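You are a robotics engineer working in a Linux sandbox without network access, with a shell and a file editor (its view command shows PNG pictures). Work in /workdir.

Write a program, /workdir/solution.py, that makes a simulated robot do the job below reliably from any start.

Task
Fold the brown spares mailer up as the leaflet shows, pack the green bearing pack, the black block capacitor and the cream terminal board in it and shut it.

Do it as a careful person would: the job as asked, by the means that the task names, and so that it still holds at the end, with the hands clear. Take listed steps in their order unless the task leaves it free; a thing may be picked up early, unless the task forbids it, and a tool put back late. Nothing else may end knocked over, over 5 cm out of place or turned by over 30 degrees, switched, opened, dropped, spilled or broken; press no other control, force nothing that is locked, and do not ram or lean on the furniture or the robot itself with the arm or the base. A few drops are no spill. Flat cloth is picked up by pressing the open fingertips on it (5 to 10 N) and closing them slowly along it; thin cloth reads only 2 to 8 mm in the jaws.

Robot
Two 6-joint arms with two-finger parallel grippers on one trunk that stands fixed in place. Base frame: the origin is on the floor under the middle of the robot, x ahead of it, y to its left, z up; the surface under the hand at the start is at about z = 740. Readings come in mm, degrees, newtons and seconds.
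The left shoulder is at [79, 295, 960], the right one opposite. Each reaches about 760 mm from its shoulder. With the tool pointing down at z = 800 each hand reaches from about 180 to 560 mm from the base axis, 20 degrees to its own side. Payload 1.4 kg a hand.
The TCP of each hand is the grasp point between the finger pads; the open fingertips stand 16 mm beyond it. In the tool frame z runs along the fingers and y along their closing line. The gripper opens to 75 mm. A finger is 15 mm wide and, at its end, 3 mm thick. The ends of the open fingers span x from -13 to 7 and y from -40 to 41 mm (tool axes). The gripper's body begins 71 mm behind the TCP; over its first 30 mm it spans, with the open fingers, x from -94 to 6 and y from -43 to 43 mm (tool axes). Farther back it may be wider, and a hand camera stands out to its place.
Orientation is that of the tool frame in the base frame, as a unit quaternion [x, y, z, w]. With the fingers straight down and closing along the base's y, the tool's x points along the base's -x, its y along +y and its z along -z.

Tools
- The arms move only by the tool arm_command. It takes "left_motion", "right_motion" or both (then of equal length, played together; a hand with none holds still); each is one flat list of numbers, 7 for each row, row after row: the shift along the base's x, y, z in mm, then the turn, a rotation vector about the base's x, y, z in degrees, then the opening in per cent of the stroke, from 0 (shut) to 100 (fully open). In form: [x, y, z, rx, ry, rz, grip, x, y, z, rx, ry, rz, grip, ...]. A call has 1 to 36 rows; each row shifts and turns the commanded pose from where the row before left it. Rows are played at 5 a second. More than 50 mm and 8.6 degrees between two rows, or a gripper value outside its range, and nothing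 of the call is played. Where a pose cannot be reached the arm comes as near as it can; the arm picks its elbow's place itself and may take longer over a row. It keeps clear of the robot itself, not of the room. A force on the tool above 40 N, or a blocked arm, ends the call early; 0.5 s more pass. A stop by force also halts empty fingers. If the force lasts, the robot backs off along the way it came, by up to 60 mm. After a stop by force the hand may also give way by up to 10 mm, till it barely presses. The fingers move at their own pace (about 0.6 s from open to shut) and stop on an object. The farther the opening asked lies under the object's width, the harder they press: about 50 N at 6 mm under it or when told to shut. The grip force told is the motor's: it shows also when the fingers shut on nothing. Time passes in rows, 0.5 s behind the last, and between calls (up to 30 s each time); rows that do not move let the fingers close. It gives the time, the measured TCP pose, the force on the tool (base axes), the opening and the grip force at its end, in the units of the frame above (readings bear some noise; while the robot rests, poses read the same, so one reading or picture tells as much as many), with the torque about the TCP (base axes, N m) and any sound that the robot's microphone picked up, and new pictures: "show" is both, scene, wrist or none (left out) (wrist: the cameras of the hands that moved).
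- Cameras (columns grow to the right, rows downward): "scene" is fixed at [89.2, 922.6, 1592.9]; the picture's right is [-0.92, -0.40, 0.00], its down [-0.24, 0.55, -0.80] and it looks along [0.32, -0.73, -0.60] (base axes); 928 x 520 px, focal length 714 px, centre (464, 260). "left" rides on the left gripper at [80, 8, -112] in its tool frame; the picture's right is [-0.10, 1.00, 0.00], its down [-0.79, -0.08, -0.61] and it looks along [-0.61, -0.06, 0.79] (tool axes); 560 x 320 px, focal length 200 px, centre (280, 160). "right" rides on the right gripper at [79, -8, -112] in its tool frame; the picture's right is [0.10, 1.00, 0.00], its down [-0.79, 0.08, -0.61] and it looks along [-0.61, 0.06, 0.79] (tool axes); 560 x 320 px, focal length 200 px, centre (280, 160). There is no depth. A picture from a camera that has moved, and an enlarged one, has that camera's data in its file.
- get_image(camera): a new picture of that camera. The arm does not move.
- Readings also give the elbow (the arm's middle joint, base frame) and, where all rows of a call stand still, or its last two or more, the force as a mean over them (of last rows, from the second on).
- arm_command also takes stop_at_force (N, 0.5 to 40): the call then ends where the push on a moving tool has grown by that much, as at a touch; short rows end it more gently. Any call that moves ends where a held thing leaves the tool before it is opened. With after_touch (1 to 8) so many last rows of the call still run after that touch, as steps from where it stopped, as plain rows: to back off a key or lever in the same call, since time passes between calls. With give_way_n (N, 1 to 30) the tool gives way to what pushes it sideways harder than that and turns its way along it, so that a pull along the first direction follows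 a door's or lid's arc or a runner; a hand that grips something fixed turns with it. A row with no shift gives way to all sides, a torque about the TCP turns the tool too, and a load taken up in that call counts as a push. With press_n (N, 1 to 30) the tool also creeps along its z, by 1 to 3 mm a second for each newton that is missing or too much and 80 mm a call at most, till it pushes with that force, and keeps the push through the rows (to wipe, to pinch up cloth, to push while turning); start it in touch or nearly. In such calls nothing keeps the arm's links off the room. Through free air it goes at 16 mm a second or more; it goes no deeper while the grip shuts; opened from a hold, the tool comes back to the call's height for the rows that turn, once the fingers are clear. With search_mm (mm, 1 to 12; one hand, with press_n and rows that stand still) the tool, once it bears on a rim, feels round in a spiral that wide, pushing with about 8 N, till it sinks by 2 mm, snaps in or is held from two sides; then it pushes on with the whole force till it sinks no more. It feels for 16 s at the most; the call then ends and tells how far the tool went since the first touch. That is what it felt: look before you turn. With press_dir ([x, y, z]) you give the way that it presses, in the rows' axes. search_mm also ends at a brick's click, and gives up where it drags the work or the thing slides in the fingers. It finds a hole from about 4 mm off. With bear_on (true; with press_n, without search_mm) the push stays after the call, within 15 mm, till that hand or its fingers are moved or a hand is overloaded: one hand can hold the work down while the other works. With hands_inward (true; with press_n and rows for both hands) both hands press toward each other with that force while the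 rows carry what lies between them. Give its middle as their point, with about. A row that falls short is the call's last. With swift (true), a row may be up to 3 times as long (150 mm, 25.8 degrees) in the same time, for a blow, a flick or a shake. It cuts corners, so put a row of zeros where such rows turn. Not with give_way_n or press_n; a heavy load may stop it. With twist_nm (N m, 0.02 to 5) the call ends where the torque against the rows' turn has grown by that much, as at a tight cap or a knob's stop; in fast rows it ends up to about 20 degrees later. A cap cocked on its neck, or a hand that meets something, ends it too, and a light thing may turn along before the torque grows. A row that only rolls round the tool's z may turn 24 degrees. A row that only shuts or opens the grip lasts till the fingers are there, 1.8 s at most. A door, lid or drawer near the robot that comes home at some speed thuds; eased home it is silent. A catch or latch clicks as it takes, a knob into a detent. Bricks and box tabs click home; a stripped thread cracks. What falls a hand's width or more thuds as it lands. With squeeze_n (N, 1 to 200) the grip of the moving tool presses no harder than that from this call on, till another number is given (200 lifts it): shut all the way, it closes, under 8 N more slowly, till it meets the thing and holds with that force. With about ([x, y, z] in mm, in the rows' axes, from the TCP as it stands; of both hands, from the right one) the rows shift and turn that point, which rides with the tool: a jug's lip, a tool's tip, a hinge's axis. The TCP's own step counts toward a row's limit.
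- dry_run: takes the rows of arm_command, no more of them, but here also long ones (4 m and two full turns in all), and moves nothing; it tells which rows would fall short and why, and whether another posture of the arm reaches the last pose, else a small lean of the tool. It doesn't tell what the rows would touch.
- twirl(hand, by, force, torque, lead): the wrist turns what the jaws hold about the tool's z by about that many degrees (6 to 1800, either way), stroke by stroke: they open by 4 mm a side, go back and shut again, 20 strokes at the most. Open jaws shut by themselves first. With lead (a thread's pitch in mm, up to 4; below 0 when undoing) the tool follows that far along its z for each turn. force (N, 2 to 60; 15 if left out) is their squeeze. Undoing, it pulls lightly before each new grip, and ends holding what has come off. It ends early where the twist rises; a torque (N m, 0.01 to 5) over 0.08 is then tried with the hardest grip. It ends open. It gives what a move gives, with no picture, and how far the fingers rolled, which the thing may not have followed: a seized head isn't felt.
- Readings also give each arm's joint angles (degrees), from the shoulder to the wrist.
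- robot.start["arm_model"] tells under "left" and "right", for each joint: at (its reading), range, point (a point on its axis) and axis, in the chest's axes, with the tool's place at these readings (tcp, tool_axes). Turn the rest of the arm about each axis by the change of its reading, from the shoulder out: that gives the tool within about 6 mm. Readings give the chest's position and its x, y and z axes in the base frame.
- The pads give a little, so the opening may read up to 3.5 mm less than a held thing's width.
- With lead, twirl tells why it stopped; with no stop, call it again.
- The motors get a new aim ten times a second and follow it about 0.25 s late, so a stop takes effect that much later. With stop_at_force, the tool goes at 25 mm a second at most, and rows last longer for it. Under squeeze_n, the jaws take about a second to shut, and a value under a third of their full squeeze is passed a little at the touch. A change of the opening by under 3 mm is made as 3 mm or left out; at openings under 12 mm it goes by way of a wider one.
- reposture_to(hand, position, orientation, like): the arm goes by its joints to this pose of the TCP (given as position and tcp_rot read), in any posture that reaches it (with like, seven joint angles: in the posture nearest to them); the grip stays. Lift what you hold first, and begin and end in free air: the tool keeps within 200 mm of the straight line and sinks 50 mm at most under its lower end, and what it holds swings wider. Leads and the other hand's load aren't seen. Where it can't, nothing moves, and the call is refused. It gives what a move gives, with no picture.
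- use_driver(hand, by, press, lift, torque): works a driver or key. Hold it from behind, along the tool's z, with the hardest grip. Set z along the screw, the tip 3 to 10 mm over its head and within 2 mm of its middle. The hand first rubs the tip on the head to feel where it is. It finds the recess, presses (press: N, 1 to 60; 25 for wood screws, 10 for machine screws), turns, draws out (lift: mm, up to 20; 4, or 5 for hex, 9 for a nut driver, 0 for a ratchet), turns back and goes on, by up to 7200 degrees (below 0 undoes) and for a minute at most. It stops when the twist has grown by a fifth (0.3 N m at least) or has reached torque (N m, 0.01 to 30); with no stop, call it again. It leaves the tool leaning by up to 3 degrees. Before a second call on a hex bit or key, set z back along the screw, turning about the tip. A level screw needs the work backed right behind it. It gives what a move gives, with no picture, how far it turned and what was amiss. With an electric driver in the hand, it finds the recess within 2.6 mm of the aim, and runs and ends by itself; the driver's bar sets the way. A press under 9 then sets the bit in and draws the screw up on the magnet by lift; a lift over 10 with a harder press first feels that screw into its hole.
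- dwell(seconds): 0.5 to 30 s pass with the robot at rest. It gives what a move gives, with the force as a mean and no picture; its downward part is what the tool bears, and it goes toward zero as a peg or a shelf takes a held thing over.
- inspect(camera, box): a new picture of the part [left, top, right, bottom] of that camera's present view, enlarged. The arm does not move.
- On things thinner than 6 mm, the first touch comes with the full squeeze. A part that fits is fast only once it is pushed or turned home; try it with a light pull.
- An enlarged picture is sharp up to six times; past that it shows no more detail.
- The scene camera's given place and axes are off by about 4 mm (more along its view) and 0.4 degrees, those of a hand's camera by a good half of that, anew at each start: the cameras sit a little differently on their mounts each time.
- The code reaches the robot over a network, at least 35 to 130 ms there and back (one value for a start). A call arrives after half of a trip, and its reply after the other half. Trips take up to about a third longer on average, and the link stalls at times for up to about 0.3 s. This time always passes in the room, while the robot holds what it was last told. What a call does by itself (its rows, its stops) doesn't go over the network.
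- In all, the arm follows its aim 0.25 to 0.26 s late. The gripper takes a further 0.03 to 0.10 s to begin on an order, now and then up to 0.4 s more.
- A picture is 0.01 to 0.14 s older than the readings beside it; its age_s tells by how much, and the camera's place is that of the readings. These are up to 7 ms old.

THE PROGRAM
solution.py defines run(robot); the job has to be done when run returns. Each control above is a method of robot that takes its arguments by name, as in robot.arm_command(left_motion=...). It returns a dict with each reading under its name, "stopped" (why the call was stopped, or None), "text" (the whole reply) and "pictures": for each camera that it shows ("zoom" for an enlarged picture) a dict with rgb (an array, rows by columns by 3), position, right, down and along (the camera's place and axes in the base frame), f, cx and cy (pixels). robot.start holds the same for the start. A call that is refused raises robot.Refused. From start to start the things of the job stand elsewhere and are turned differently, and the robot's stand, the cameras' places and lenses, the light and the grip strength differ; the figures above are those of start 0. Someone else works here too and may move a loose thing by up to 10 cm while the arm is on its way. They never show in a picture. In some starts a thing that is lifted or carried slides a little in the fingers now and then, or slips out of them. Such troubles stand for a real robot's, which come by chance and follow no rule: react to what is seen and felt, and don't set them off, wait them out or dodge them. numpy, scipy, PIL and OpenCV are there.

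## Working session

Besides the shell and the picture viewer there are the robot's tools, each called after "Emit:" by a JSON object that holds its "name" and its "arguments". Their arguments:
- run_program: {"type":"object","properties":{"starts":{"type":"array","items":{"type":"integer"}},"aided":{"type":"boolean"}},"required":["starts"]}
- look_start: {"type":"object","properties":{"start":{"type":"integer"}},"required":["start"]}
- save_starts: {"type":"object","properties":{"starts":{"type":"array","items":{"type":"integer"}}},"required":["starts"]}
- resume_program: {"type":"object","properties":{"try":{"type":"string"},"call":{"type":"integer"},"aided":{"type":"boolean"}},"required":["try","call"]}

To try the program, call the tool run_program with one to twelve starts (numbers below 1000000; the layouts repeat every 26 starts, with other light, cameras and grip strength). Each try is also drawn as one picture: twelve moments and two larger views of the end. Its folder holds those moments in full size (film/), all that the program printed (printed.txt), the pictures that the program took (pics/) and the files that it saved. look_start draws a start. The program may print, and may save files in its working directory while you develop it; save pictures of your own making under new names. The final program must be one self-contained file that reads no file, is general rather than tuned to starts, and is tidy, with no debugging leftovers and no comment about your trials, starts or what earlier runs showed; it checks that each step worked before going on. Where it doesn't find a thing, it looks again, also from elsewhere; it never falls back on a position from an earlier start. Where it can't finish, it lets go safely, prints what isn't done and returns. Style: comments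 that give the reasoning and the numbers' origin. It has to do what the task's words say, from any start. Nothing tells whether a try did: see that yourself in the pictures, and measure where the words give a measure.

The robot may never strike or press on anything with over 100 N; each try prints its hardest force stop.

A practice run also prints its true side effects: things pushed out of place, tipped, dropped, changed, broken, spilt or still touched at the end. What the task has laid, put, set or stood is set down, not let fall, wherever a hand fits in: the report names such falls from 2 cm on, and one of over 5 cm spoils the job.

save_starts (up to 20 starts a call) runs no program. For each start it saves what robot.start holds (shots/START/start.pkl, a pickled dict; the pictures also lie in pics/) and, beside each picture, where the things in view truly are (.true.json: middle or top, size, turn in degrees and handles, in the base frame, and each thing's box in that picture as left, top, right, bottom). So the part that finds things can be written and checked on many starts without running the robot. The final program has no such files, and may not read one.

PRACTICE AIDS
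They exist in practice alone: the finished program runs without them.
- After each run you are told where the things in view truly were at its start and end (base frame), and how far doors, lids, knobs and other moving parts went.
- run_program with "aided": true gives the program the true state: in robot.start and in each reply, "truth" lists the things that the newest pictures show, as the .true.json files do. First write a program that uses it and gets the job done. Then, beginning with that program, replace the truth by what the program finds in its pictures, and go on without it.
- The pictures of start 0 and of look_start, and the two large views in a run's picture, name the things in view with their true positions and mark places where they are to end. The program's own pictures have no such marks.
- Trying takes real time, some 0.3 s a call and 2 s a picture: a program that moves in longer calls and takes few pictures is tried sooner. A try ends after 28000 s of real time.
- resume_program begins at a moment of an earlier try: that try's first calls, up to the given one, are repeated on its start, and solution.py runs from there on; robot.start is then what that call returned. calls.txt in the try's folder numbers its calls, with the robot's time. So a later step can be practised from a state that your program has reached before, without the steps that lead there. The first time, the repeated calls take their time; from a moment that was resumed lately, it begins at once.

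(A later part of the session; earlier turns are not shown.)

```bash
cd /workdir; cat src/a_base.py src/b_arm.py src/c_mailer.py
```

```text
"""Fold the spares mailer as its leaflet shows, pack the three parts and shut it.

Units are mm, degrees and newtons. The mailer's own frame has its origin on the table under the
middle of the base panel, x to the right, y toward the lid and z up.
"""
import cv2
import numpy as np
from scipy.ndimage import map_coordinates
from scipy.optimize import least_squares
from scipy.spatial.transform import Rotation

X, Y, Z = np.eye(3)
TABLE = 740.0
CARD = 3.0


class Stuck(Exception):
    """A step can't be completed."""


def unit(v):
    return np.asarray(v, float) / np.linalg.norm(v)


def cos(angle):
    return np.cos(np.radians(angle))


def sin(angle):
    return np.sin(np.radians(angle))


def wrap(angle, period=360):
    return (angle + period / 2) % period - period / 2


def turn(axis, angle):
    """Matrix of a turn about a unit axis."""
    x, y, z = axis
    cross = np.array([[0, -z, y], [z, 0, -x], [-y, x, 0]])
    return np.eye(3) + sin(angle) * cross + (1 - cos(angle)) * cross @ cross


def rotvec(matrix):
    return Rotation.from_matrix(matrix).as_rotvec(degrees=True)


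def spin(vector):
    return Rotation.from_rotvec(vector, degrees=True).as_matrix()


def attitude(along, camera):
    """Tool axes with the fingers pointing `along` and the camera's side (the fingers' straight
    edge, tool x) as near to `camera` as that allows."""
    z = unit(along)
    y = unit(np.cross(z, camera))
    return np.column_stack([np.cross(y, z), y, z])


# ------------------------------------------------------------------------------------- the arms

JOINTS = [0, 1, 3, 4, 5, 6]     # the readings list a seventh joint, which is fixed
TIP = np.array([0, 0, 16.0])    # the fingertips' middle, from the TCP
OPEN = 75.0
# Each joint is a spring toward its aim, in N m per radian, and lags by its friction, in degrees
# when it moves down or up its range. Both were identified from aims against readings.
STIFFNESS = np.array([80, 80, 80, 10, 10, 10.0])
FRICTION = np.array([[-0.3, -1.6, -0.7, -1.0, -0.75, -0.7], [0.3, 1.1, 0.8, 0.7, 0.75, 0.7]])


class OutOfReach(Stuck):
    pass


def lowest(axes):
    """How far the lowest corner of the shut fingertips lies below their middle."""
    return -min(axes[2] @ [x, y, 0] for x in (-8, 5) for y in (-2.5, 2.5))


class Arm:
    """One arm: its kinematics, its calibration and the rows that it has yet to play.

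    All poses are those of the fingertips' middle. The joints are soft, so a pose is turned into
    joint angles, the lag of friction and the give under a wanted push are added to these, and the
    pose that this gives is what the robot is told.
    """

    def __init__(self, start, name):
        self.name = name
        self.side = 1 if name == "right" else -1
        model = start["arm_model"][name]
        chest = np.array([0, 0, round(start["chest position"][2], -1)])
        self.at = np.array(model["at"])[JOINTS]
        self.low, self.high = np.array(model["range"])[JOINTS].T + [[1], [-1]]
        self.points = np.array(model["point"])[JOINTS] + chest
        self.axes = np.array([unit(model["axis"][j]) for j in JOINTS])
        self.tcp = np.array(model["tcp"]) + chest
        self.tool = Rotation.from_matrix(np.array(model["tool_axes"]).T).as_matrix()
        self.offset = np.zeros(6)       # true joint angles less their readings
        self.shift = np.zeros(3)        # true place of the arm's foot less the model's
        self.friction = FRICTION.copy()
        self.gap = OPEN
        self.read(start)
        self.restart()

    def restart(self):
        """Take the measured posture as the commanded one."""
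        self.aim = self.sent = self.wanted = self.q
        self.heading = np.zeros(6)
        self.push = np.zeros(6)
        self.rows = []

    def read(self, reply):
        """Joint angles are told to 0.1 degree; the TCP's position (0.1 mm) sharpens them."""
        q = np.array(reply[self.name + "_joint angles"])[JOINTS]
        p, _, jacobian = self.chain(q)
        system = np.vstack([np.eye(6) / 0.04, np.radians(jacobian[:3]) / 0.1])
        miss = np.r_[np.zeros(6), (reply[self.name + "_position"] - p) / 0.1]
        self.q = q + np.linalg.lstsq(system, miss, rcond=None)[0]
        self.opening = reply[self.name + "_finger_gap"]

    def chain(self, q, point=np.zeros(3)):
        """Position, axes and Jacobian of a point of the tool in the robot's own model."""
        axes, origin = np.eye(3), np.zeros(3)
        pivots, lines = [], []
        for pivot, axis, angle in zip(self.points, self.axes, q - self.at):
            pivots.append(axes @ pivot + origin)
            lines.append(axes @ axis)
            axes = axes @ turn(axis, angle)
            origin = pivots[-1] - axes @ pivot
        p = axes @ (self.tcp + self.tool @ point) + origin
        lines = np.array(lines)
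        return p, axes @ self.tool, np.vstack([np.cross(lines, p - pivots).T, lines.T])

    def pose(self, q=None):
        """Where the fingertips truly are at these readings (the present ones if none)."""
        p, axes, _ = self.chain((self.q if q is None else q) + self.offset, TIP)
        return p + self.shift, axes

    def solve(self, p, axes, q=None):
        """The readings at which the fingertips truly have this pose, or None."""
        if q is None:
            out = p - self.points[0]
            q = np.array([np.degrees(np.arctan2(out[1], out[0])), 30, 90, 45, 90, 0.0])
        weight = np.array([1, 1, 1, 200, 200, 200])
        for _ in range(30):
            here, now, jacobian = self.chain(q + self.offset, TIP)
            miss = weight * np.r_[p - self.shift - here, np.radians(rotvec(axes @ now.T))]
            if np.linalg.norm(miss) < 0.05:
                return q
            jacobian = jacobian * weight[:, None]
            step = np.degrees(np.linalg.solve(jacobian.T @ jacobian + 4 * np.eye(6),
                                              jacobian.T @ miss))
            q = np.clip(q + step * min(1, 25 / np.abs(step).max()), self.low, self.high)
        return None

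    def reaches(self, p, axes, spare=4):
        """Whether the pose leaves every joint some degrees to spare for friction and pushing."""
        q = self.solve(p, axes)
        return q is not None and min((q - self.low).min(), (self.high - q).min()) > spare

    def give(self, q, push):
        """How far the aim must lead the joints for a force and moment (N mm) at the fingertips."""
        jacobian = self.chain(q + self.offset, TIP)[2]
        return np.degrees(jacobian.T @ push / 1000 / STIFFNESS)

    def step(self, q, push):
        """Queue one posture, in as many rows as a row's limits (50 mm, 8.6 degrees) ask for."""
        change = q - self.wanted
        moves = np.abs(change) > np.where(np.sign(change) == self.heading, 0, 0.15)
        self.heading = np.where(moves, np.sign(change), self.heading)
        self.wanted = np.where(moves, q, self.wanted)
        lag = np.where(self.heading > 0, self.friction[1], self.friction[0]) * (self.heading != 0)
        self.push = push
        self.command(self.wanted + lag + self.give(q, push))

    def command(self, aim):
        aim = np.clip(aim, self.low, self.high)
        (p0, axes0, _), (p1, axes1, _) = self.chain(self.aim), self.chain(aim)
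        size = max(np.linalg.norm(p1 - p0) / 47, np.linalg.norm(rotvec(axes1 @ axes0.T)) / 8.3)
        for between in np.linspace(self.aim, aim, int(size) + 2)[1:]:
            self.rows.append((between, self.gap))
        self.aim = aim

    def to(self, p=None, axes=None, gap=None, push=(0, 0, 0), speed=120, by=0):
        """Queue a straight move to a pose (or `by` a shift), ending with that push."""
        p0, axes0 = self.pose(self.wanted)
        p = (p0 if p is None else p) + by
        twist = np.zeros(3) if axes is None else rotvec(axes @ axes0.T)
        push0, push = self.push, np.r_[push, 0, 0, 0][:6]
        self.gap = self.gap if gap is None else gap
        count = 1 + int(max(np.linalg.norm(p - p0) * 5 / speed, np.linalg.norm(twist) / 7,
                            np.linalg.norm((push - push0)[:3]) / 4))
        for part in np.arange(1, count + 1) / count:
            q = self.solve(p0 + (p - p0) * part, spin(twist * part) @ axes0, self.wanted)
            if q is None:
                raise OutOfReach(f"the {self.name} hand can't reach {np.round(p)}")
            self.step(q, push0 + (push - push0) * part)
        return self

    def swing(self, p, axes, gap=None):
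        """Queue a move by the joints, for free air: it never runs into a joint's limit."""
        goal = self.solve(p, axes)
        if goal is None:
            raise OutOfReach(f"the {self.name} hand can't reach {np.round(p)}")
        self.gap = self.gap if gap is None else gap
        p0, axes0 = self.pose(self.wanted)
        count = 1 + int(max(np.linalg.norm(p - p0) / 40, np.linalg.norm(rotvec(axes @ axes0.T)) / 7,
                            np.abs(goal - self.wanted).max() / 9))
        for q in np.linspace(self.wanted, goal, count + 1)[1:]:
            self.step(q, np.zeros(6))
        return self

    def back(self, distance, gap=None):
        """Queue a move back along the fingers."""
        return self.to(by=-distance * self.pose(self.wanted)[1][:, 2], gap=gap)

    def wait(self, rows=1, gap=None):
        self.gap = self.gap if gap is None else gap
        self.rows += [(self.aim, self.gap)] * rows
        return self

    def miss(self):
        return self.pose(self.wanted)[0] - self.pose()[0]

    def learn_friction(self):
        """At the end of a move in free air a joint's lag is its friction."""
        for joint in np.flatnonzero(self.heading):
            way = self.heading[joint]
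            lag = way * np.clip(way * (self.aim[joint] - self.q[joint]), 0.1, 2.8)
            self.friction[int(way > 0), joint] += 0.3 * (lag - self.friction[int(way > 0), joint])

    def correct(self):
        """Queue a nudge against what the fingertips miss. The shoulder and elbow stick most, so
        the lighter joints take the larger share; each one that moves is led by its friction."""
        give = self.give(self.wanted, self.push)
        lag = self.aim - self.q - give
        jacobian = np.radians(self.chain(self.q + self.offset, TIP)[2][:3])
        share = np.array([1, 0.25, 0.5, 1, 1, 0.3])
        shared = jacobian * share
        step = 0.5 * (self.wanted - self.q)
        step += share * np.linalg.solve(shared.T @ shared + 0.05 * np.eye(6),
                                        shared.T @ (self.miss() - jacobian @ step))
        moves = np.abs(step) * np.linalg.norm(jacobian, axis=0) > 0.35
        lead = np.where(step > 0, self.friction[1], self.friction[0])
        loaded = (np.sign(step) == np.sign(lag)) & (np.abs(lag) > 0.8 * np.abs(lead))
        self.heading = np.where(moves, np.sign(step), self.heading)
        self.command(np.where(moves, self.q + step + np.where(loaded, lag, 0.85 * lead) + give,
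                              self.aim))


class Rig:
    """Both arms, and the calls that play their queued rows."""

    def __init__(self, robot):
        self.robot = robot
        self.left, self.right = Arm(robot.start, "left"), Arm(robot.start, "right")
        self.arms = (self.left, self.right)
        self.reply = robot.start

    def other(self, arm):
        return self.left if arm is self.right else self.right

    def take(self, reply):
        self.reply = reply
        for arm in self.arms:
            arm.read(reply)
        return reply

    def meet(self):
        """Let the arm with fewer queued rows wait for the other."""
        count = max(len(arm.rows) for arm in self.arms)
        for arm in self.arms:
            arm.wait(count - len(arm.rows))

    def play(self, **options):
        """Play the queued rows of both arms together, 36 to a call."""
        busy = [arm for arm in self.arms if arm.rows]
        count = max((len(arm.rows) for arm in busy), default=0)
        queues = [arm.wait(count - len(arm.rows)).rows for arm in busy]
        for arm in busy:
            arm.rows = []
        for first in range(0, count, 36):
            motions = {}
            for arm, queue in zip(busy, queues):
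                flat = []
                for aim, gap in queue[first:first + 36]:
                    (p0, axes0, _), (p1, axes1, _) = arm.chain(arm.sent), arm.chain(aim)
                    flat += [*(p1 - p0), *rotvec(axes1 @ axes0.T), gap / OPEN * 100]
                    arm.sent = aim
                motions[arm.name + "_motion"] = [float(v) for v in flat]
            self.take(self.robot.arm_command(**motions, **options))

    def settle(self, arm, within=1.5, tries=3):
        """Play the rows and bring this hand, which is in free air, to where it is wanted."""
        self.play()
        arm.learn_friction()
        for _ in range(tries):
            if np.linalg.norm(arm.miss()) < within:
                break
            arm.correct()
            self.play()


# ----------------------------------------------------------------------------------- the mailer

# The die-cut, measured on pictures of the flat blank. Creases, from the middle of the base:
WALL, EAR, OUTER, TOP, INNER, LID, WING, TUCK = 56.5, 85.0, 88.4, 146.3, 153.1, 114.5, 77.0, 224.0
EAR_END, INNER_END = 137.3, 209.0
SIDES = {1: "right ", -1: "left "}


def die_cut():
    """Each panel, parents first: its parent, a point and the direction of its crease (folding up
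    is positive) and its outline, anticlockwise on the flat blank."""
    def both(half):
        return half + [(-x, y) for x, y in reversed(half)]

    panels = {
        "base": (None, (0, 0), (1, 0), both([(OUTER, -WALL), (OUTER, WALL)])),
        "front wall": ("base", (0, -WALL), (-1, 0), both([(EAR, -114.3), (EAR, -WALL)])),
        "back wall": ("base", (0, WALL), (1, 0), both([(EAR, WALL), (EAR, LID)])),
        "lid": ("back wall", (0, LID), (1, 0), both([(WING, LID), (WING, TUCK)])),
        "tuck": ("lid", (0, TUCK), (1, 0), both([(72.3, TUCK), (72.3, 254), (70.6, 262.4),
                                                 (65.9, 269.6), (58.7, 274.3), (50.3, 276)])),
    }
    ear = [(EAR, 60), (133.3, 60), (EAR_END, 64), (EAR_END, 96.4), (112.5, 110.4), (EAR, 112.4)]
    right = {
        "front ear": ("front wall", EAR, [(x, -y) for x, y in reversed(ear)]),
        "back ear": ("back wall", EAR, ear),
        "outer wall": ("base", OUTER, [(OUTER, -57.9), (TOP, -57.9), (TOP, 57.9), (OUTER, 57.9)]),
        "wall top": ("outer wall", TOP, [(TOP, -54), (INNER, -54), (INNER, 54), (TOP, 54)]),
        "inner wall": ("wall top", INNER,
                       [(INNER, -54), (INNER_END, -50.8), (INNER_END, 50.8), (INNER, 54)]),
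        "lid wing": ("lid", WING, [(WING, 117.3), (85, 118.8), (93, 122.5), (101, 128.5), (109, 138),
                                   (125.8, 163.5), (125.8, 200.5), (WING, 217.5)]),
    }
    for side, prefix in SIDES.items():
        for name, (parent, crease, outline) in right.items():
            panels[prefix + name] = (prefix + parent if parent in right else parent,
                                     (side * crease, 0), (0, -side),
                                     [(side * x, y) for x, y in outline[::side]])
    return {name: (parent, np.array([*point, 0.0]), np.array([*axis, 0.0]),
                   np.array([(x, y, 0.0) for x, y in outline]))
            for name, (parent, point, axis, outline) in panels.items()}


PANELS = die_cut()


class Frame:
    """The mailer's frame as one hand sees it: x runs out to that hand's side, so one description
    of a move serves both hands."""

    def __init__(self, centre, yaw, side=1):
        self.origin = np.array([*centre, TABLE])
        self.axes = turn(Z, yaw) * [side, 1, 1]

    def at(self, x, y, z):
        return self.origin + self.axes @ [x, y, z]

    def way(self, x, y, z):
        return self.axes @ [x, y, z]

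    def aim(self, along, camera):
        return attitude(self.way(*along), self.way(*camera))


class Mailer:
    """Where the mailer lies and how far each crease is folded."""

    def __init__(self, centre, yaw):
        self.centre, self.yaw = np.array(centre, float), yaw
        self.angles = {name: 0.0 for name in PANELS if name != "base"}

    def frame(self, arm):
        return Frame(self.centre, self.yaw, arm.side)
```

```bash
cd /workdir; cat src/m_job.py src/dev.py b.sh t/a.py
```

```text
# -------------------------------------------------------------------------------------- the job

# Places on the right half of the flat blank's rim that a fingertip can push, with the bearing of
# the inward normal there.
RIM = [(40, -114.3, 90), (75, -114.3, 90), (137.3, -80, 180), (165, -53.3, 90), (190, -52, 90),
       (209, 0, 180), (212, 30, 180), (212, -30, 180), (165, 53.3, 270), (190, 52, 270),
       (137.3, 80, 180), (125.8, 182, 180), (105, 207.7, 251), (72.3, 245, 180), (30, 276, 270)]
CENTROID = 47j      # of the die-cut's area; points in the plane are complex numbers here
GYRATION = 135.0    # the mean lever of the table's friction about it


def heading(angle):
    return np.exp(1j * np.radians(angle))


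def pushes():
    """Contact, inward normal, pole and turn of each push tried. While the fingertip sticks to the
    rim, friction's ellipsoidal limit surface makes the blank turn about a pole fixed in it."""
    found = []
    for x, y, bearing in RIM + [(-x, y, 180 - bearing) for x, y, bearing in RIM]:
        for slant in (-20, 0, 20):
            contact, force = complex(x, y), heading(bearing + slant)
            rate = (np.conj(contact - CENTROID) * force).imag / GYRATION ** 2
            pole = CENTROID + 1j * force / rate
            found += [(contact, heading(bearing), pole, np.sign(rate) * length / abs(contact - pole))
                      for length in (8, 16, 30, 50, 80, 120, 170)]
    contact, normal, pole, angle = np.array(found).T
    return contact, normal, pole, angle.real


class Job(Rig):
    def rest(self, arm, gap=None):
        """Queue the way to where this hand waits, high beside the mailer, its camera on it."""
        arm.swing(np.array([250, -arm.side * 215, TABLE + 200]),
                  attitude([0.1, arm.side * 0.1, -1], [-1, -arm.side * 0.9, 0]), gap)

    def lift(self, arm, height=90):
        """Queue the way straight up to this height over the table."""
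        arm.to(by=Z * max(0, TABLE + height - arm.pose(arm.wanted)[0][2]), speed=200)

    # ---- bringing the blank in front of the robot

    def ranked_pushes(self, goal):
        """The pushes in the order of their worth, looking three pushes ahead."""
        contact, _, pole, angle = pushes()
        feet = np.array([complex(*arm.points[0][:2]) for arm in self.arms])
        centre, yaw = np.array([complex(*self.box.centre)]), np.array([heading(self.box.yaw)])
        start = centre + yaw * CENTROID
        first, total = np.arange(len(pole))[None], 0
        for weight in (1, 1.5, 2):
            centre, yaw = centre[:, None], yaw[:, None]
            path = [centre + yaw * (pole + (contact - pole) * np.exp(1j * angle * part))
                    for part in (0, 0.5, 1)]
            centre, yaw = centre + yaw * pole * (1 - np.exp(1j * angle)), yaw * np.exp(1j * angle)
            middle = centre + yaw * CENTROID
            span = np.abs(np.array(path)[..., None] - feet)
            fine = ((np.real(path).min(0) > self.edge + 15)
                    & ((span.max(0) < 570) & (span.min(0) > 230)).any(-1)
                    & (middle.real > min(self.edge + 80, start.real))
                    & (middle.real < max(self.edge + 190, start.real))
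                    & (np.abs(middle.imag) < max(70, np.abs(start.imag))))
            off = middle - goal - heading(-90) * CENTROID
            cost = np.sqrt(off.real ** 2 + 0.3 * off.imag ** 2 + (150 * np.angle(yaw * 1j)) ** 2)
            total = np.where(fine, total + weight * np.maximum(cost, 4), np.inf).ravel()
            best = np.argsort(total)[:3000 if weight == 2 else 250]
            first, total = np.broadcast_to(first, fine.shape).ravel()[best, None], total[best, None]
            centre, yaw = centre.ravel()[best], yaw.ravel()[best]
        return list(dict.fromkeys(first[np.isfinite(total)]))

    def push_blank(self, goal):
        """One push at the rim, with the shut fingertips sliding on the table."""
        centre, yaw = complex(*self.box.centre), heading(self.box.yaw)
        for index in self.ranked_pushes(goal)[:40]:
            contact, normal, pole, angle = (column[index] for column in pushes())
            track = [contact - 18 * normal] + [pole + (contact - 4 * normal - pole) * np.exp(1j * a)
                                               for a in np.linspace(0, angle, 5)]
            track = [np.array([p.real, p.imag, TABLE]) for p in centre + yaw * np.array(track)]
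            for lean in (5, 15, 25, 35):
                for arm in sorted(self.arms, key=lambda a: np.linalg.norm(a.points[0] - track[3])):
                    out = unit((track[3] - arm.points[0]) * [1, 1, 0])
                    axes = attitude(out * sin(lean) - Z * cos(lean), -out)
                    if all(arm.reaches(p, axes) for p in (track[0] + 60 * Z, track[0], track[3],
                                                         track[5], track[5] + 90 * Z)):
                        print('   push',arm.name,contact,lean,'-> %.0f %.0f %.0f'%((q:=centre+yaw*pole*(1-np.exp(1j*angle))).real,q.imag,self.box.yaw+np.degrees(angle)))
                        return self.slide_tip(arm, [p + lowest(axes) * Z for p in track], axes)
        raise Stuck("no hand reaches a rim of the blank to push it into place")

    def slide_tip(self, arm, track, axes):
        self.rest(self.other(arm))
        if arm.pose(arm.wanted)[0][2] > TABLE + 150:
            self.meet()
        arm.swing(track[0] + 60 * Z, axes, gap=0).to(track[0] + 8 * Z)
        self.settle(arm, 3)
        arm.to(track[0], speed=40).to(push=-6 * Z)
        for a, b in zip(track, track[1:]):
            arm.to(b, push=-6 * Z + 5 * unit(b - a), speed=70)
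        arm.wait(1).to(push=-4 * Z).to(by=3 * Z - 3 * unit(track[-1] - track[-2]))
        self.lift(arm)
        self.play()

    def place_blank(self):
        """Turn the front wall toward the robot, where both hands reach all of the mailer."""
        goal = complex(max(390, self.edge + 88), 0)
        for _ in range(25):
            off = complex(*self.box.centre) - goal
            if abs(off.real) < 8 and abs(off.imag) < 22 and abs(wrap(self.box.yaw + 90)) < 5:
                return
            self.push_blank(goal)
            self.look()
        raise Stuck("the blank could not be pushed into place")

    # ---- folding

    def prise(self, arm, crease, y, width):
        """Start a flap that lies flat on the table, so that a fingertip fits under it.

        The open jaws straddle it: one fingertip bears on the card behind the crease, the other
        stands on the table at the flap's rim. They close gently, and a quick roll about the first
        carries the rim up by friction. At 34 degrees the crease keeps some 15.
        """
        f = self.box.frame(arm)
        behind = OPEN - width - 3.5

        def pose(roll, gap, lean):
            across, down = f.way(cos(roll), 0, sin(roll)), f.way(sin(roll), 0, -cos(roll))
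            axes = attitude(down * cos(lean) + f.way(0, sin(lean), 0), f.way(0, -1, 0))
            return f.at(crease - behind, y, CARD + 5 * sin(lean)) + across * gap / 2, axes

        def bearing(roll, gap):
            """20 N down, borne by the inner fingertip."""
            return np.r_[-20 * Z, np.cross(f.way(cos(roll), 0, sin(roll)) * gap / 2, 20 * Z)]

        lean = next((lean for lean in range(0, 31, 5)
                     if arm.reaches(*pose(34, 65, lean)) and arm.reaches(*pose(-3, OPEN, lean))), 30)
        print('lean', lean)
        p, axes = pose(-3, OPEN, lean)
        arm.swing(p + 50 * Z, axes, OPEN).to(p + 8 * Z, speed=80)
        self.settle(arm)
        arm.to(p, speed=30).to(push=-4 * Z).to(push=bearing(-3, 0.4 * OPEN))
        self.play()
        arm.to(gap=61, push=bearing(-3, 0.7 * OPEN)).wait(3)
        self.play(squeeze_n=13)
        for roll in np.linspace(0, 34, 7)[1:]:
            gap = np.sqrt(width ** 2 - (behind * sin(roll)) ** 2) + behind * cos(roll)
            arm.to(*pose(roll, gap, lean), gap=45, push=bearing(roll, gap))
        arm.wait(1)
        self.tell('rolled')
        arm.wait(2, OPEN).to().to(by=f.way(5, 0, 15)).to(p + 60 * Z, axes)
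        self.play(squeeze_n=200)

    def press(self, arm, p, axes, force=14):
        """Queue the shut fingertips down on the card at p, to hold it."""
        p = p + lowest(axes) * Z
        arm.swing(p + 75 * Z, axes, 0).to(p + 6 * Z).to(p, speed=30).to(push=-force * Z)

    def hold_base(self, holder, end):
        """Hold the base down while the wall at this end (+1 back, -1 front) is folded."""
        f = self.box.frame(holder)
        if end > 0:
            self.press(holder, f.at(25, -5, CARD), f.aim((-0.15, 1, -1), (1, 0, 0)))
        else:
            self.press(holder, f.at(25, 10, CARD), f.aim((-0.7, 0.25, -1), (0, -1, 0)))

    def start_wall(self, arm, end):
        """Take the prised ear by its faces and lift the wall with it."""
        f = self.box.frame(arm)
        fold, gap = 40, 30
        out, normal = np.array([cos(fold), 0, sin(fold)]), np.array([-sin(fold), 0, cos(fold)])
        crease = np.array([0, end * WALL, CARD / 2])
        grasp = np.array([EAR, end * 84, CARD / 2]) + 18 * out

        def pose(angle):
            slant = 10 + angle / 3 if end > 0 else 35
            swung = turn(end * X, angle)
            return (f.at(*crease + swung @ (grasp - crease)),
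                    f.aim(swung @ (-cos(slant) * out - sin(slant) * end * Y), swung @ -Y))

        p, axes = pose(0)
        lower = f.way(*normal) * gap / 2 + Z * lowest(axes)
        entry = f.at(150, end * 90, 0) + lower
        arm.swing(entry + 50 * Z, axes, gap).to(entry + 8 * Z)
        self.settle(arm, 2)
        arm.to(entry + Z, speed=40).to(f.at(126, end * 87, 1) + lower, speed=60)
        arm.to(p + f.way(*normal) * (gap - CARD) / 2, speed=60)
        self.play()
        arm.to(p, gap=0).wait(4)
        self.play(squeeze_n=15)
        self.tell('pinched')
        print(arm.opening)
        top = 110 if end > 0 else 100
        for angle in range(10, top + 1, 10):
            arm.to(*pose(angle), push=3 * f.way(0, -end * sin(angle), cos(angle)))
        self.tell('lifted')
        arm.wait(1, 15).back(60)
        self.play(squeeze_n=200)
        self.tell('let go')

    def crease_wall(self, arm, end, top=155, hold=15):
        f = self.box.frame(arm)

        def arc(angle, radius=43, off=8):
            return f.at(70 if end > 0 else 55, end * (WALL + radius * cos(angle) + off * sin(angle)),
                        CARD / 2 + radius * sin(angle) - off * cos(angle))

        if end > 0:
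            axes = f.aim((-cos(20), 0, -sin(20)), -Y)
            start = f.at(70, 106, 18)
            arm.to(by=f.way(30, 0, 10), gap=0).to(start + f.way(85, 0, 25), axes)
            arm.to(start + f.way(75, 0, 0))
        else:
            axes = f.aim((-0.6, 0.6, -1), (1, -1, 0))
            start = f.at(55, -112, 18)
            arm.to(by=f.way(10, -20, 30), gap=0).to(start + f.way(10, -15, 60), axes)
            arm.to(start + f.way(0, -10, 0))
        self.settle(arm, 2.5)
        arm.to(start, speed=80)
        self.tell('under')
        for angle in np.linspace(50, top, 9):
            arm.to(arc(angle), push=angle / 35 * f.way(0, -end * sin(angle), cos(angle)))
        self.tell('flat')
        self.take(self.robot.dwell(seconds=hold))
        for angle in np.linspace(top, 75, 5)[1:]:
            arm.to(arc(angle))
        arm.to(by=f.way(90 if end > 0 else 0, 0, 35))
        self.lift(arm, 150)
        self.tell('off')

    def wall(self, end):
        arm, holder = self.right, self.left
        self.prise(arm, EAR, 80 if end > 0 else -74, EAR_END - EAR)
        self.look('prised')
        self.hold_base(holder, end)
        self.start_wall(arm, end)
        self.crease_wall(arm, end)
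        holder.to().back(70)
        self.rest(holder)
        self.look('done')


# ======== development only
import pickle, sys
np.set_printoptions(precision=1, suppress=True, linewidth=200)
CAL18={'left':([0.15,1.34,-0.84,-4.78,1.45,-2.22],[-22.5,-1.44,5.5]),'right':([-0.84,-0.01,0.63,1.57,0.31,0.26],[5.5,4.16,0.71])}
class Counted:
    def __init__(s,robot,n=0): s.robot=robot; s.n=n; s.start=robot.start; s.Refused=robot.Refused; s.mock=hasattr(robot,'hits'); s.T={}; s.eat(robot.start)
    def eat(s,r):
        s.seen=set()
        for t in r.get('truth') or []: n=t['name'].replace('brown spares mailer ',''); s.T[n]=t; s.seen.add(n)
    def __getattr__(s,k):
        f=getattr(s.robot,k)
        def call(**kw):
            s.n+=1; r=f(**kw); s.eat(r)
            for l in r['text'].split('\n'):
                if ':' not in l or 'reach' in l or 'stop' in l or 'sound' in l or 'heard' in l: print('  !!',s.n,l[:200])
            return r
        return call
def short(n): return ''.join(w[0] for w in n.split()).upper() if ' ' in n else n
def tell(job,tag=''):
    rb=job.robot; T=rb.T; m=T['brown spares mailer']
    print(f"[{tag}] c{rb.n} t{job.reply['t']:.0f} box({m['centre'][0]:.0f},{m['centre'][1]:.0f},{m['yaw']:.0f},tilt{m['tilt']:.0f})",' '.join(f"{short(n)}{t['now']:.0f}" for n,t in sorted(T.items()) if 'now' in t and n in rb.seen and abs(t['now']-rb.__dict__.setdefault('told',{}).get(n,0))>1.4))
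    rb.told|={n:t['now'] for n,t in T.items() if 'now' in t and n in rb.seen and abs(t['now']-rb.told.get(n,0))>1.4}
    if rb.mock:
        h=rb.robot.report()
        if h: print(f'      f{len(rb.robot.film)-1} hits:',h)
def truth_look(job,tag='',cam='scene'):
    job.play()
    if not job.robot.mock: job.take(job.robot.get_image(camera=cam))
    T=job.robot.T; m=T['brown spares mailer']; job.box.centre=np.array(m['centre'][:2],float); job.box.yaw=m['yaw']
    for n in job.box.angles:
        if n in T: job.box.angles[n]=T[n]['now']
    tell(job,tag)
def save(job,name):
    job.play(); rb=job.robot
    if rb.mock:
        m=rb.robot; pickle.dump((m.d.qpos.copy(),m.d.qvel.copy(),{k:getattr(m,k) for k in('rest','hi','lo','qc','cmd','g','gs','sq','n')}),open('/workdir/tmp/mock_'+name+'.sim','wb'))
    d={k:v for k,v in job.__dict__.items() if k not in('robot','left','right','arms','box','reply')}
    pickle.dump((rb.n,rb.T,d,job.left.__dict__,job.right.__dict__,job.box.__dict__),open(('/workdir/tmp/mock_' if rb.mock else '')+name+'.pkl','wb')); print('CHECKPOINT',name,'call',rb.n)
def load(robot,name,run=None):
    mock=hasattr(robot,'hits')
    if mock:
        robot.d.qpos[:],robot.d.qvel[:],d=pickle.load(open('/workdir/tmp/mock_'+name+'.sim','rb')); robot.__dict__|=d; robot.run(.1,robot.qc); robot.start=robot.read()
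    n,T,d,l,r,b=pickle.load(open('/workdir/tmp/mock_'+name+'.pkl' if mock else f'/workdir/runs/{run}/{name}.pkl','rb'))
    job=Job.__new__(Job); job.__dict__=d; job.robot=Counted(robot,n); job.robot.T=T|job.robot.T; job.reply=robot.start
    for k,c,v in(('left',Arm,l),('right',Arm,r),('box',Mailer,b)): o=c.__new__(c); o.__dict__=v; setattr(job,k,o)
    job.arms=(job.left,job.right); return job
def begin(robot):
    job=Job(Counted(robot)); m=job.robot.T['brown spares mailer']; job.box=Mailer(m['centre'][:2],m['yaw']); job.edge=getattr(robot,'edge',330)
    for a in job.arms: a.offset,a.shift=map(np.array,CAL18[a.name])
    return job
Job.look=truth_look
Job.tell=lambda job,tag='': (job.play(),tell(job,tag))
#!/bin/bash
# b.sh main.py : build a development solution.py
cd /workdir; cat src/[a-z]_*.py src/dev.py $1 > solution.py
def run(robot):
    job=begin(robot); job.wall(1); save(job,'back'); job.wall(-1); save(job,'walls')
```

```bash
cd /workdir; cat mock/sim.py mock/go.py mock/view.py mock/tr.py; ls runs exp tmp | head -120
```

```text
# my own rough physics stand-in (development only): checks paths for reach, collisions and jams
import mujoco,numpy as np,pickle,cv2,sys
from scipy.spatial.transform import Rotation as Rot
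from scipy.spatial import ConvexHull
exec(open('/workdir/exp/base.py').read().split('class Rig')[0]); exec(open('/workdir/exp/kin.py').read())
CAL18={'left':([0.15,1.34,-0.84,-4.78,1.45,-2.22],[-22.5,-1.44,5.5]),'right':([-0.84,-0.01,0.63,1.57,0.31,0.26],[5.5,4.16,0.71])}
S=lambda v:' '.join('%.6g'%x for x in np.ravel(v))
def box(x0,x1,y0,y1): return [(x0,y0),(x1,y0),(x1,y1),(x0,y1)]
def panels():
    P={'base':(None,None,None,0,[box(-79.2,79.2,-56.5,56.5)]+[box(s*79.2,s*84,a,b) for s in(1,-1) for a,b in((-56.5,-41.4),(-17.8,17.8),(41.4,56.5))]+[box(s*84,s*88.4,-56.5,56.5) for s in(1,-1)]),
       'front wall':('base',(0,-56.5),(-1,0),170,[box(-85,85,-114.3,-56.5)]),'back wall':('base',(0,56.5),(1,0),170,[box(-85,85,56.5,114.5)]),
       'lid':('back wall',(0,114.5),(1,0),154,[box(-77,77,114.5,224)]),'tuck':('lid',(0,224),(1,0),145,[[(-72.3,224),(72.3,224),(72.3,254),(65.9,269.6),(50.3,276),(-50.3,276),(-65.9,269.6),(-72.3,254)]])}
    for s,n in((1,'right '),(-1,'left ')):
        m=lambda L,t=1:[(s*x,t*y) for x,y in L]
        ear=[(85,60),(133.3,60),(137.3,64),(137.3,96.4),(112.5,110.4),(85,112.4)]
        P[n+'front ear']=('front wall',(s*85,-80),(0,-s),52,[m(ear,-1)]); P[n+'back ear']=('back wall',(s*85,80),(0,-s),52,[m(ear)])
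        P[n+'outer wall']=('base',(s*88.4,0),(0,-s),116,[m(box(88.4,146.3,-57.9,57.9))]); P[n+'wall top']=(n+'outer wall',(s*146.3,0),(0,-s),70,[m(box(146.3,153.1,-54,54))])
        P[n+'inner wall']=(n+'wall top',(s*153.1,0),(0,-s),70,[m([(153.1,-54),(209,-50.8),(209,50.8),(153.1,54)])]+[m([(209,19),(212,21),(212,38.5),(209,40.5)],t) for t in(1,-1)])
        P[n+'lid wing']=('lid',(s*77,170),(0,-s),100,[m([(77,117.3),(85,118.8),(93,122.5),(101,128.5),(109,138),(125.8,163.5),(125.8,200.5),(77,217.5)])])
    return P
SEC=[(16,-8,2.5),(-15,-32,7),(-43,-61,19),(-53,-95,23),(-64,-95,24)]
class Refused(Exception): pass
class Mock:
    Refused=Refused
    def __init__(s,blank=(400,0,-90),edge=335,items=(),cal=CAL18,start=18,K=1.5,mu=.85,angles={}):
        st=pickle.load(open(f'/workdir/shots/{start}/start.pkl','rb')); s.cal=cal; s.edge=edge; s.K={h:Kin(st,h) for h in cal}; s.P=panels(); s.V={}; A=[]
        def mesh(name,V,ex,mass=0):
            V=np.array(V,float)/1000; s.V[name]=V; A.append(f'<mesh name="{name}" vertex="{S(V)}"/>'); return f'<geom name="{name}" type="mesh" mesh="{name}" mass="{mass}" {ex}/>'
        def blk(x,y,z): return [(a,b,c) for a in x for b in y for c in z]
        def cyl(a,b,r):
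            a,b=np.array(a,float),np.array(b,float); Q=tool(b-a,[.3,.9,.1]); return [e+r*(Q[:,0]*np.cos(t)+Q[:,1]*np.sin(t)) for e in(a,b) for t in np.arange(10)*np.pi/5]
        X=mesh('table',blk((edge,1000),(-800,800),(715,740)),'friction=".9" contype="1" conaffinity="30"')
        X+=mesh('stand',blk((-60,170),(-450,450),(800,870)),'contype="32" conaffinity="14"')
        def panel(n):
            par,pv,ax,L,G=s.P[n]; x=f'<body name="{n}"'+(f' pos="{S([blank[0]/1e3,blank[1]/1e3,.7415])}" euler="0 0 {blank[2]}"><freejoint name="base"/>' if not par else f'><joint name="{n}" pos="{S([pv[0]/1e3,pv[1]/1e3,0])}" axis="{S([*ax,0])}" range="-100 172" stiffness="{K*L/1e3}" damping="{L*4e-5}" armature="2e-5"/>')
            for i,g in enumerate(G): x+=mesh(f'{n}#{i}',[(a,b,z) for a,b in g for z in(-1.5,1.5)],'friction=".5" contype="2" conaffinity="31"',ConvexHull(g).volume*5e-7)
            return x+''.join(panel(c) for c in s.P if s.P[c][0]==n)+'</body>'
        X+=panel('base'); s.items=[]
        for n,sz,(x,y,yaw) in items:
            s.items.append((n,sz)); X+=f'<body name="{n}" pos="{S([x/1e3,y/1e3,.743+sz[2]/2e3])}" euler="0 0 {yaw}"><freejoint/>'+mesh(n,blk(*[(-v/2,v/2) for v in sz]),'friction=".6" contype="16" conaffinity="31"',.05)+'</body>'
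        act=''
        for h,bit in(('left',4),('right',8)):
            k=s.K[h]; ex=f'friction="{mu}" contype="{bit}" conaffinity="{31-bit}"'; T=lambda V:[k.p0+k.R0@v for v in np.array(V,float)]; pt=k.pt; w=k.p0+k.R0@[-44.5,0,-166]
            geo=[[],[cyl(pt[1],pt[2],32)],[cyl(pt[2],pt[3],30)],[cyl(pt[3]-k.ax[3]*38,pt[3]+k.ax[3]*38,34),cyl(pt[3]+(pt[4]-w),pt[4],25),cyl(w+unit(pt[4]-w)*32,w+unit(pt[4]-w)*95,30)],[cyl(w+k.R0[:,2]*20,w-k.R0[:,2]*28,30)],
                 [T(blk((-97,4),(-40,40),(-88,-64))),T(cyl((-44.5,0,-88),(-44.5,0,-145),29)),T(blk((-17,72),(-5,5),(-126,-116))),T([(83+a,b,-118+c) for a,c in((16,0),(-16,0),(0,16),(0,-16)) for b in(-20,20)])]]
            for j in range(6):
                X+=f'<body name="{h}{j}" gravcomp="1"'+(f' pos="{S(np.array(cal[h][1])/1e3)}"' if j==0 else '')+f'><inertial pos="{S(pt[min(j+1,5)]/1e3)}" mass=".3" diaginertia=".001 .001 .001"/><joint name="{h}{j}" pos="{S(pt[j]/1e3)}" axis="{S(k.ax[j])}" damping="{[9,9,7,1.2,1,.8][j]}" armature=".02" frictionloss="{[.42,1.9,1.05,.15,.13,.12][j]}" solimpfriction=".999 .9999 .001" solreffriction=".004 1"/>'
                X+=''.join(mesh(f'{h} {["","upper","fore","wrist","motor","body"][j]}#{i}' if j<5 else f'{h} {["body","motor5","stalk","camera"][i]}',g,ex) for i,g in enumerate(geo[j]))
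                act+=f'<position joint="{h}{j}" kp="{[80,80,80,10,10,10][j]}"/>'
            for f in(1,-1):
                X+=f'<body gravcomp="1"><inertial pos="{S(k.p0/1e3)}" mass=".03" diaginertia="1e-5 1e-5 1e-5"/><joint name="{h}f{f}" type="slide" axis="{S(k.R0[:,1]*f)}" range="0 .0375" armature="1" damping="150"/>'
                for i in range(4): X+=mesh(f'{h} {"tip" if i==0 else "finger"}#{f}{i}',T([(x,f*y,z) for z,xb,t in SEC[i:i+2] for x in(5,xb) for y in(0,t)]),ex)
                X+='</body>'
            X+='</body>'*6; act+=f'<position joint="{h}f1" kp="30000" forcerange="-100 100"/>'
        eq=''.join(f'<joint joint1="{h}f1" joint2="{h}f-1" solref=".004 1"/>' for h in cal)
        s.m=m=mujoco.MjModel.from_xml_string(f'<mujoco><option timestep=".002" integrator="implicitfast" cone="elliptic" impratio="20"/><default><geom solref=".004 1" solimp=".99 .999 .001"/></default><asset>{"".join(A)}</asset><worldbody>{X}</worldbody><equality>{eq}</equality><actuator>{act}</actuator></mujoco>')
        s.d=d=mujoco.MjData(m); s.H=[n for n in s.P if n!='base']; s.hq=np.array([m.joint(n).qposadr[0] for n in s.H]); s.aq={h:m.joint(h+'0').qposadr[0] for h in cal}
        s.rest=np.array([angles.get(n,0.) for n in s.H],float); s.hi=2*s.rest+8; s.lo=s.rest-8; d.qpos[s.hq]=np.radians(s.rest)
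        s.qc={h:s.K[h].q0.copy() for h in cal}; s.cmd={h:s.K[h].fk(s.qc[h]) for h in cal}; s.g={h:75. for h in cal}; s.gs=dict(s.g); s.sq={h:50 for h in cal}
        for h in cal: d.qpos[s.aq[h]:s.aq[h]+6]=np.radians(cal[h][0]); d.qpos[s.aq[h]+6:s.aq[h]+8]=.0375
        s.trace=None; s.film=[]; s.hits={}; s.n=0; s.run(.3,s.qc); s.start=dict(st)|s.read()
    def run(s,T,q1):
        m,d=s.m,s.d; q0=dict(s.qc); n=int(round(T/.02)); f=np.zeros(6)
        for i in range(1,n+1):
            for a,h in enumerate(('left','right')):
                d.ctrl[7*a:7*a+6]=np.radians(q0[h]+(q1[h]-q0[h])*i/n+s.cal[h][0]-s.K[h].q0+[0,.25,-.05,.15,0,0])
                s.gs[h]+=np.clip(s.g[h]-s.gs[h],-2.5,2.5); d.ctrl[7*a+6]=(s.gs[h]-(3 if s.gs[h]==0 else 0))/2e3; m.actuator_forcerange[7*a+6]=[-2*min(50,s.sq[h]),100]
            t=np.degrees(d.qpos[s.hq]); up=np.maximum(0,t-s.hi); dn=np.maximum(0,s.lo-t)
            s.rest+=.5*(up-dn)+(t-s.rest)*.02/155; s.hi+=up-dn; s.lo=np.where(up>0,s.rest-8,s.lo-dn); m.qpos_spring[s.hq]=np.radians(s.rest)
            mujoco.mj_step(m,d,10)
            if i%2==0:
                F={}
                for c in range(d.ncon):
                    a,b=sorted(m.geom(int(g)).name.split('#')[0] for g in d.contact[c].geom)
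                    if any(x.split()[-1] in('tip','finger','body','motor','motor5','stalk','camera','wrist','fore','upper') for x in(a,b)): mujoco.mj_contactForce(m,d,c,f); F[a,b]=F.get((a,b),0)+f[0]
                for k,v in F.items(): s.hits[k]=max(s.hits.get(k,0),v)
        if s.trace:
            h=s.trace; a=s.aq[h]; p,R=s.K[h].fk(np.degrees(d.qpos[a:a+6])+s.K[h].q0); b=d.body('base'); B=b.xmat.reshape(3,3)
            print('    f%d'%len(s.film),B.T@(p+R[:,2]*16+s.cal[h][1]-b.xpos*1e3)+[0,0,1.5],' '.join(f'{a}/{b} {v:.0f}' for (a,b),v in F.items()).replace('right ','R').replace('left ','L'))
        s.qc=dict(q1); s.film.append((s.n,d.qpos.copy()))
    def read(s):
        d=s.d; r={'t':d.time,'stopped':None,'text':'t: 0'}
        for h in s.K:
            a=s.aq[h]; q=np.degrees(d.qpos[a:a+6])+s.K[h].q0-s.cal[h][0]; p,R=s.K[h].fk(q)
            r|={h+'_position':p.round(1),h+'_tcp_rot':Rot.from_matrix(R).as_quat(),h+'_joint angles':np.insert(q,2,0).round(1),h+'_finger_gap':round(d.qpos[a+6]*2e3,1),h+'_wrist_force':np.zeros(3),h+'_grip_force':abs(d.actuator_force[6+7*(h=='right')])/2}
        def body(n): b=d.body(n); R=b.xmat.reshape(3,3); return {'centre':b.xpos*1e3,'yaw':np.degrees(np.arctan2(R[1,0],R[0,0])),'tilt':np.degrees(np.arccos(min(1,R[2,2])))}
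        r['truth']=[{'name':'brown spares mailer'}|body('base')]+[{'name':'brown spares mailer '+n,'now':np.degrees(d.qpos[i])} for n,i in zip(s.H,s.hq)]+[{'name':n,'size':sz}|body(n) for n,sz in s.items]
        return r
    def arm_command(s,left_motion=None,right_motion=None,squeeze_n=None,**k):
        M={h:np.reshape(v,(-1,7)) for h,v in(('left',left_motion),('right',right_motion)) if v is not None}; s.n+=1
        for h,v in M.items():
            if len(v)>36 or np.linalg.norm(v[:,:3],axis=1).max()>50 or np.linalg.norm(v[:,3:6],axis=1).max()>8.6: raise Refused('row too long')
            if squeeze_n: s.sq[h]=squeeze_n
        for i in range(len(next(iter(M.values())))):
            q=dict(s.qc)
            for h,v in M.items():
                s.cmd[h]=(s.cmd[h][0]+v[i,:3],rv(v[i,3:6])@s.cmd[h][1]); q[h],e=s.K[h].ik(*s.cmd[h],q[h]); s.g[h]=v[i,6]*.75
                if e>1: print('MOCK: row short',h,e)
            s.run(.2,q)
        s.run(.5,s.qc); return s.read()
    def dwell(s,seconds): s.n+=1; s.run(seconds,s.qc); return s.read()
    def get_image(s,**k): s.n+=1; return s.read()
    def report(s):
        o=', '.join(f"{a}/{b} {v:.0f}".replace('right ','R').replace('left ','L') for (a,b),v in sorted(s.hits.items()) if v>.25); s.hits={}; return o
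    def draw(s,qpos,eye,at,W=400,H=300,f=620):
        d=mujoco.MjData(s.m); d.qpos[:]=qpos; mujoco.mj_kinematics(s.m,d); al=unit(np.subtract(at,eye)); rt=unit(np.cross(al,[0,0,1.])); C=np.c_[rt,np.cross(al,rt),al]
        im=np.full((H,W,3),200,'u1'); Z=np.zeros((H,W),'f4'); uu,vv=np.meshgrid((np.arange(W)-W/2)/f,(np.arange(H)-H/2)/f)
        for n,V in s.V.items():
            b=s.m.geom(n).bodyid[0]; X=((V@d.xmat[b].reshape(3,3).T+d.xpos[b])*1e3)
            if n=='table': X[:,1]=np.clip(X[:,1],at[1]-300,at[1]+300); X[:,0]=np.clip(X[:,0],0,at[0]+300)
            X=(X-eye)@C
            if X[:,2].min()<40 or any(w in n for w in('upper','fore','wrist','motor','stand')): continue
            col=np.array((90,110,60) if n=='table' else (110,160,210) if n.split('#')[0] in s.P else (170,110,110) if n[:5]=='left ' else (120,120,170) if n[:5]=='right' else (60,220,60)); h=ConvexHull(X); uv=X[:,:2]/X[:,2:]*f+[W/2,H/2]
            for t,e in zip(h.simplices,h.equations):
                if e[3]<=0: continue
                k=np.zeros((H,W),'u1'); cv2.fillConvexPoly(k,np.round(uv[t]*16).astype('i4'),1,8,4); k=np.nonzero(k); z=np.minimum(-(e[0]*uu[k]+e[1]*vv[k]+e[2])/e[3],1/X[t,2].min()); w=z>Z[k]; k=(k[0][w],k[1][w]); Z[k]=z[w]; im[k]=col*(.7+.4*(e[:3]@unit([-.4,-.7,-.5])))
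        return im
    def sheet(s,idx,eye,at,name='/workdir/tmp/m.png',cols=3):
        I=[cv2.putText(s.draw(s.film[i][1],np.array(eye,float),at),f'{i} c{s.film[i][0]}',(3,14),0,.5,(0,0,0)) for i in idx]; I+=[I[0]*0]*(-len(I)%cols)
        cv2.imwrite(name,np.vstack([np.hstack(I[i:i+cols]) for i in range(0,len(I),cols)]))
# go.py "Mock args" [film indices] [eye] : run solution.py on my mock
import sys,time,traceback
exec(open('/workdir/mock/sim.py').read())
G={}; exec(compile(open('/workdir/solution.py').read(),'solution.py','exec'),G)
m=eval('Mock('+sys.argv[1]+')'); t=time.time()
try: G['run'](m)
except Exception: print(''.join(traceback.format_exc().splitlines(True)[-7:]))
print('wall %.0f s, film %d'%(time.time()-t,len(m.film))); pickle.dump(m.film,open('/workdir/tmp/film.pkl','wb')); open('/workdir/tmp/args','w').write(sys.argv[1])
# view.py "indices" "eye offset" 
import sys
exec(open('/workdir/mock/sim.py').read())
m=eval('Mock('+open('/workdir/tmp/args').read()+')'); m.film=pickle.load(open('/workdir/tmp/film.pkl','rb')); idx=list(eval(sys.argv[1]))
at=m.film[idx[0]][1][:3]*1e3+[0,0,50]; m.sheet(idx,at+(eval(sys.argv[2]) if len(sys.argv)>2 else (-450,-300,380)),at,cols=min(3,len(idx)))
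# tr.py hand first last : fingertip in the blank's frame, from the saved film
import sys
exec(open('/workdir/mock/sim.py').read())
m=eval('Mock('+open('/workdir/tmp/args').read()+')'); film=pickle.load(open('/workdir/tmp/film.pkl','rb')); h=sys.argv[1]; d=m.d
for i in eval(sys.argv[2]):
    d.qpos[:]=film[i][1]; mujoco.mj_forward(m.m,d); a=m.aq[h]; p,R=m.K[h].fk(np.degrees(d.qpos[a:a+6])+m.K[h].q0); b=d.body('base'); B=b.xmat.reshape(3,3); C={}
    for c in d.contact:
        n=sorted(m.m.geom(int(g)).name.split('#')[0].replace('right ','R').replace('left ','L') for g in c.geom)
        if any(x[1:] in('tip','finger','body','camera','stalk','motor','motor5','wrist') and x[0]==h[0].upper() for x in n): C['/'.join(n)]=(B.T@(c.pos-b.xpos)*1e3).round().astype(int)
    print(i,B.T@(p+R[:,2]*16+m.cal[h][1]-b.xpos*1e3)+[0,0,1.5],'gap%.0f'%(d.qpos[a+6]*2e3),' '.join('%s%.0f'%(''.join(w[0] for w in n.split()).upper(),np.degrees(d.qpos[m.m.joint(n).qposadr[0]])) for n in sys.argv[3].split(',')),' '.join(f'{k}{v}' for k,v in C.items()))
exp:
base.py
ck.py
ctl.py
e1.py
e10.py
e11.py
e12.py
e2.py
e3.py
e4.py
e5.py
e6.py
e7.py
e8.py
e9.py
fake.py
flat.py
kin.py

runs:
003_start0
004_start21
005_start18
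006_start18
007_start18
008_start18
009_start18
010_start18
011_start18
012_start18
013_start18
014_start18
015_start18
016_start18
017_start18
018_start18
019_start18
020_start18
021_start18
022_start18
023_start18
024_start18
025_start18

tmp:
O18.pkl
a1.py
a2.py
a3.py
a4.py
a5.py
a6.py
args
film.pkl
geo.py
h0.png
h1.png
h2.png
hull.py
leaf.png
m.png
m2.png
mock_back.pkl
mock_back.sim
mock_placed.pkl
mock_placed.sim
mock_prised.pkl
mock_prised.sim
mock_walls.pkl
mock_walls.sim
r2.py
reach.py
rect.png
rect.py
rect2.py
sc0.png
sc18.png
sc9.png
three.pkl
two.pkl
```

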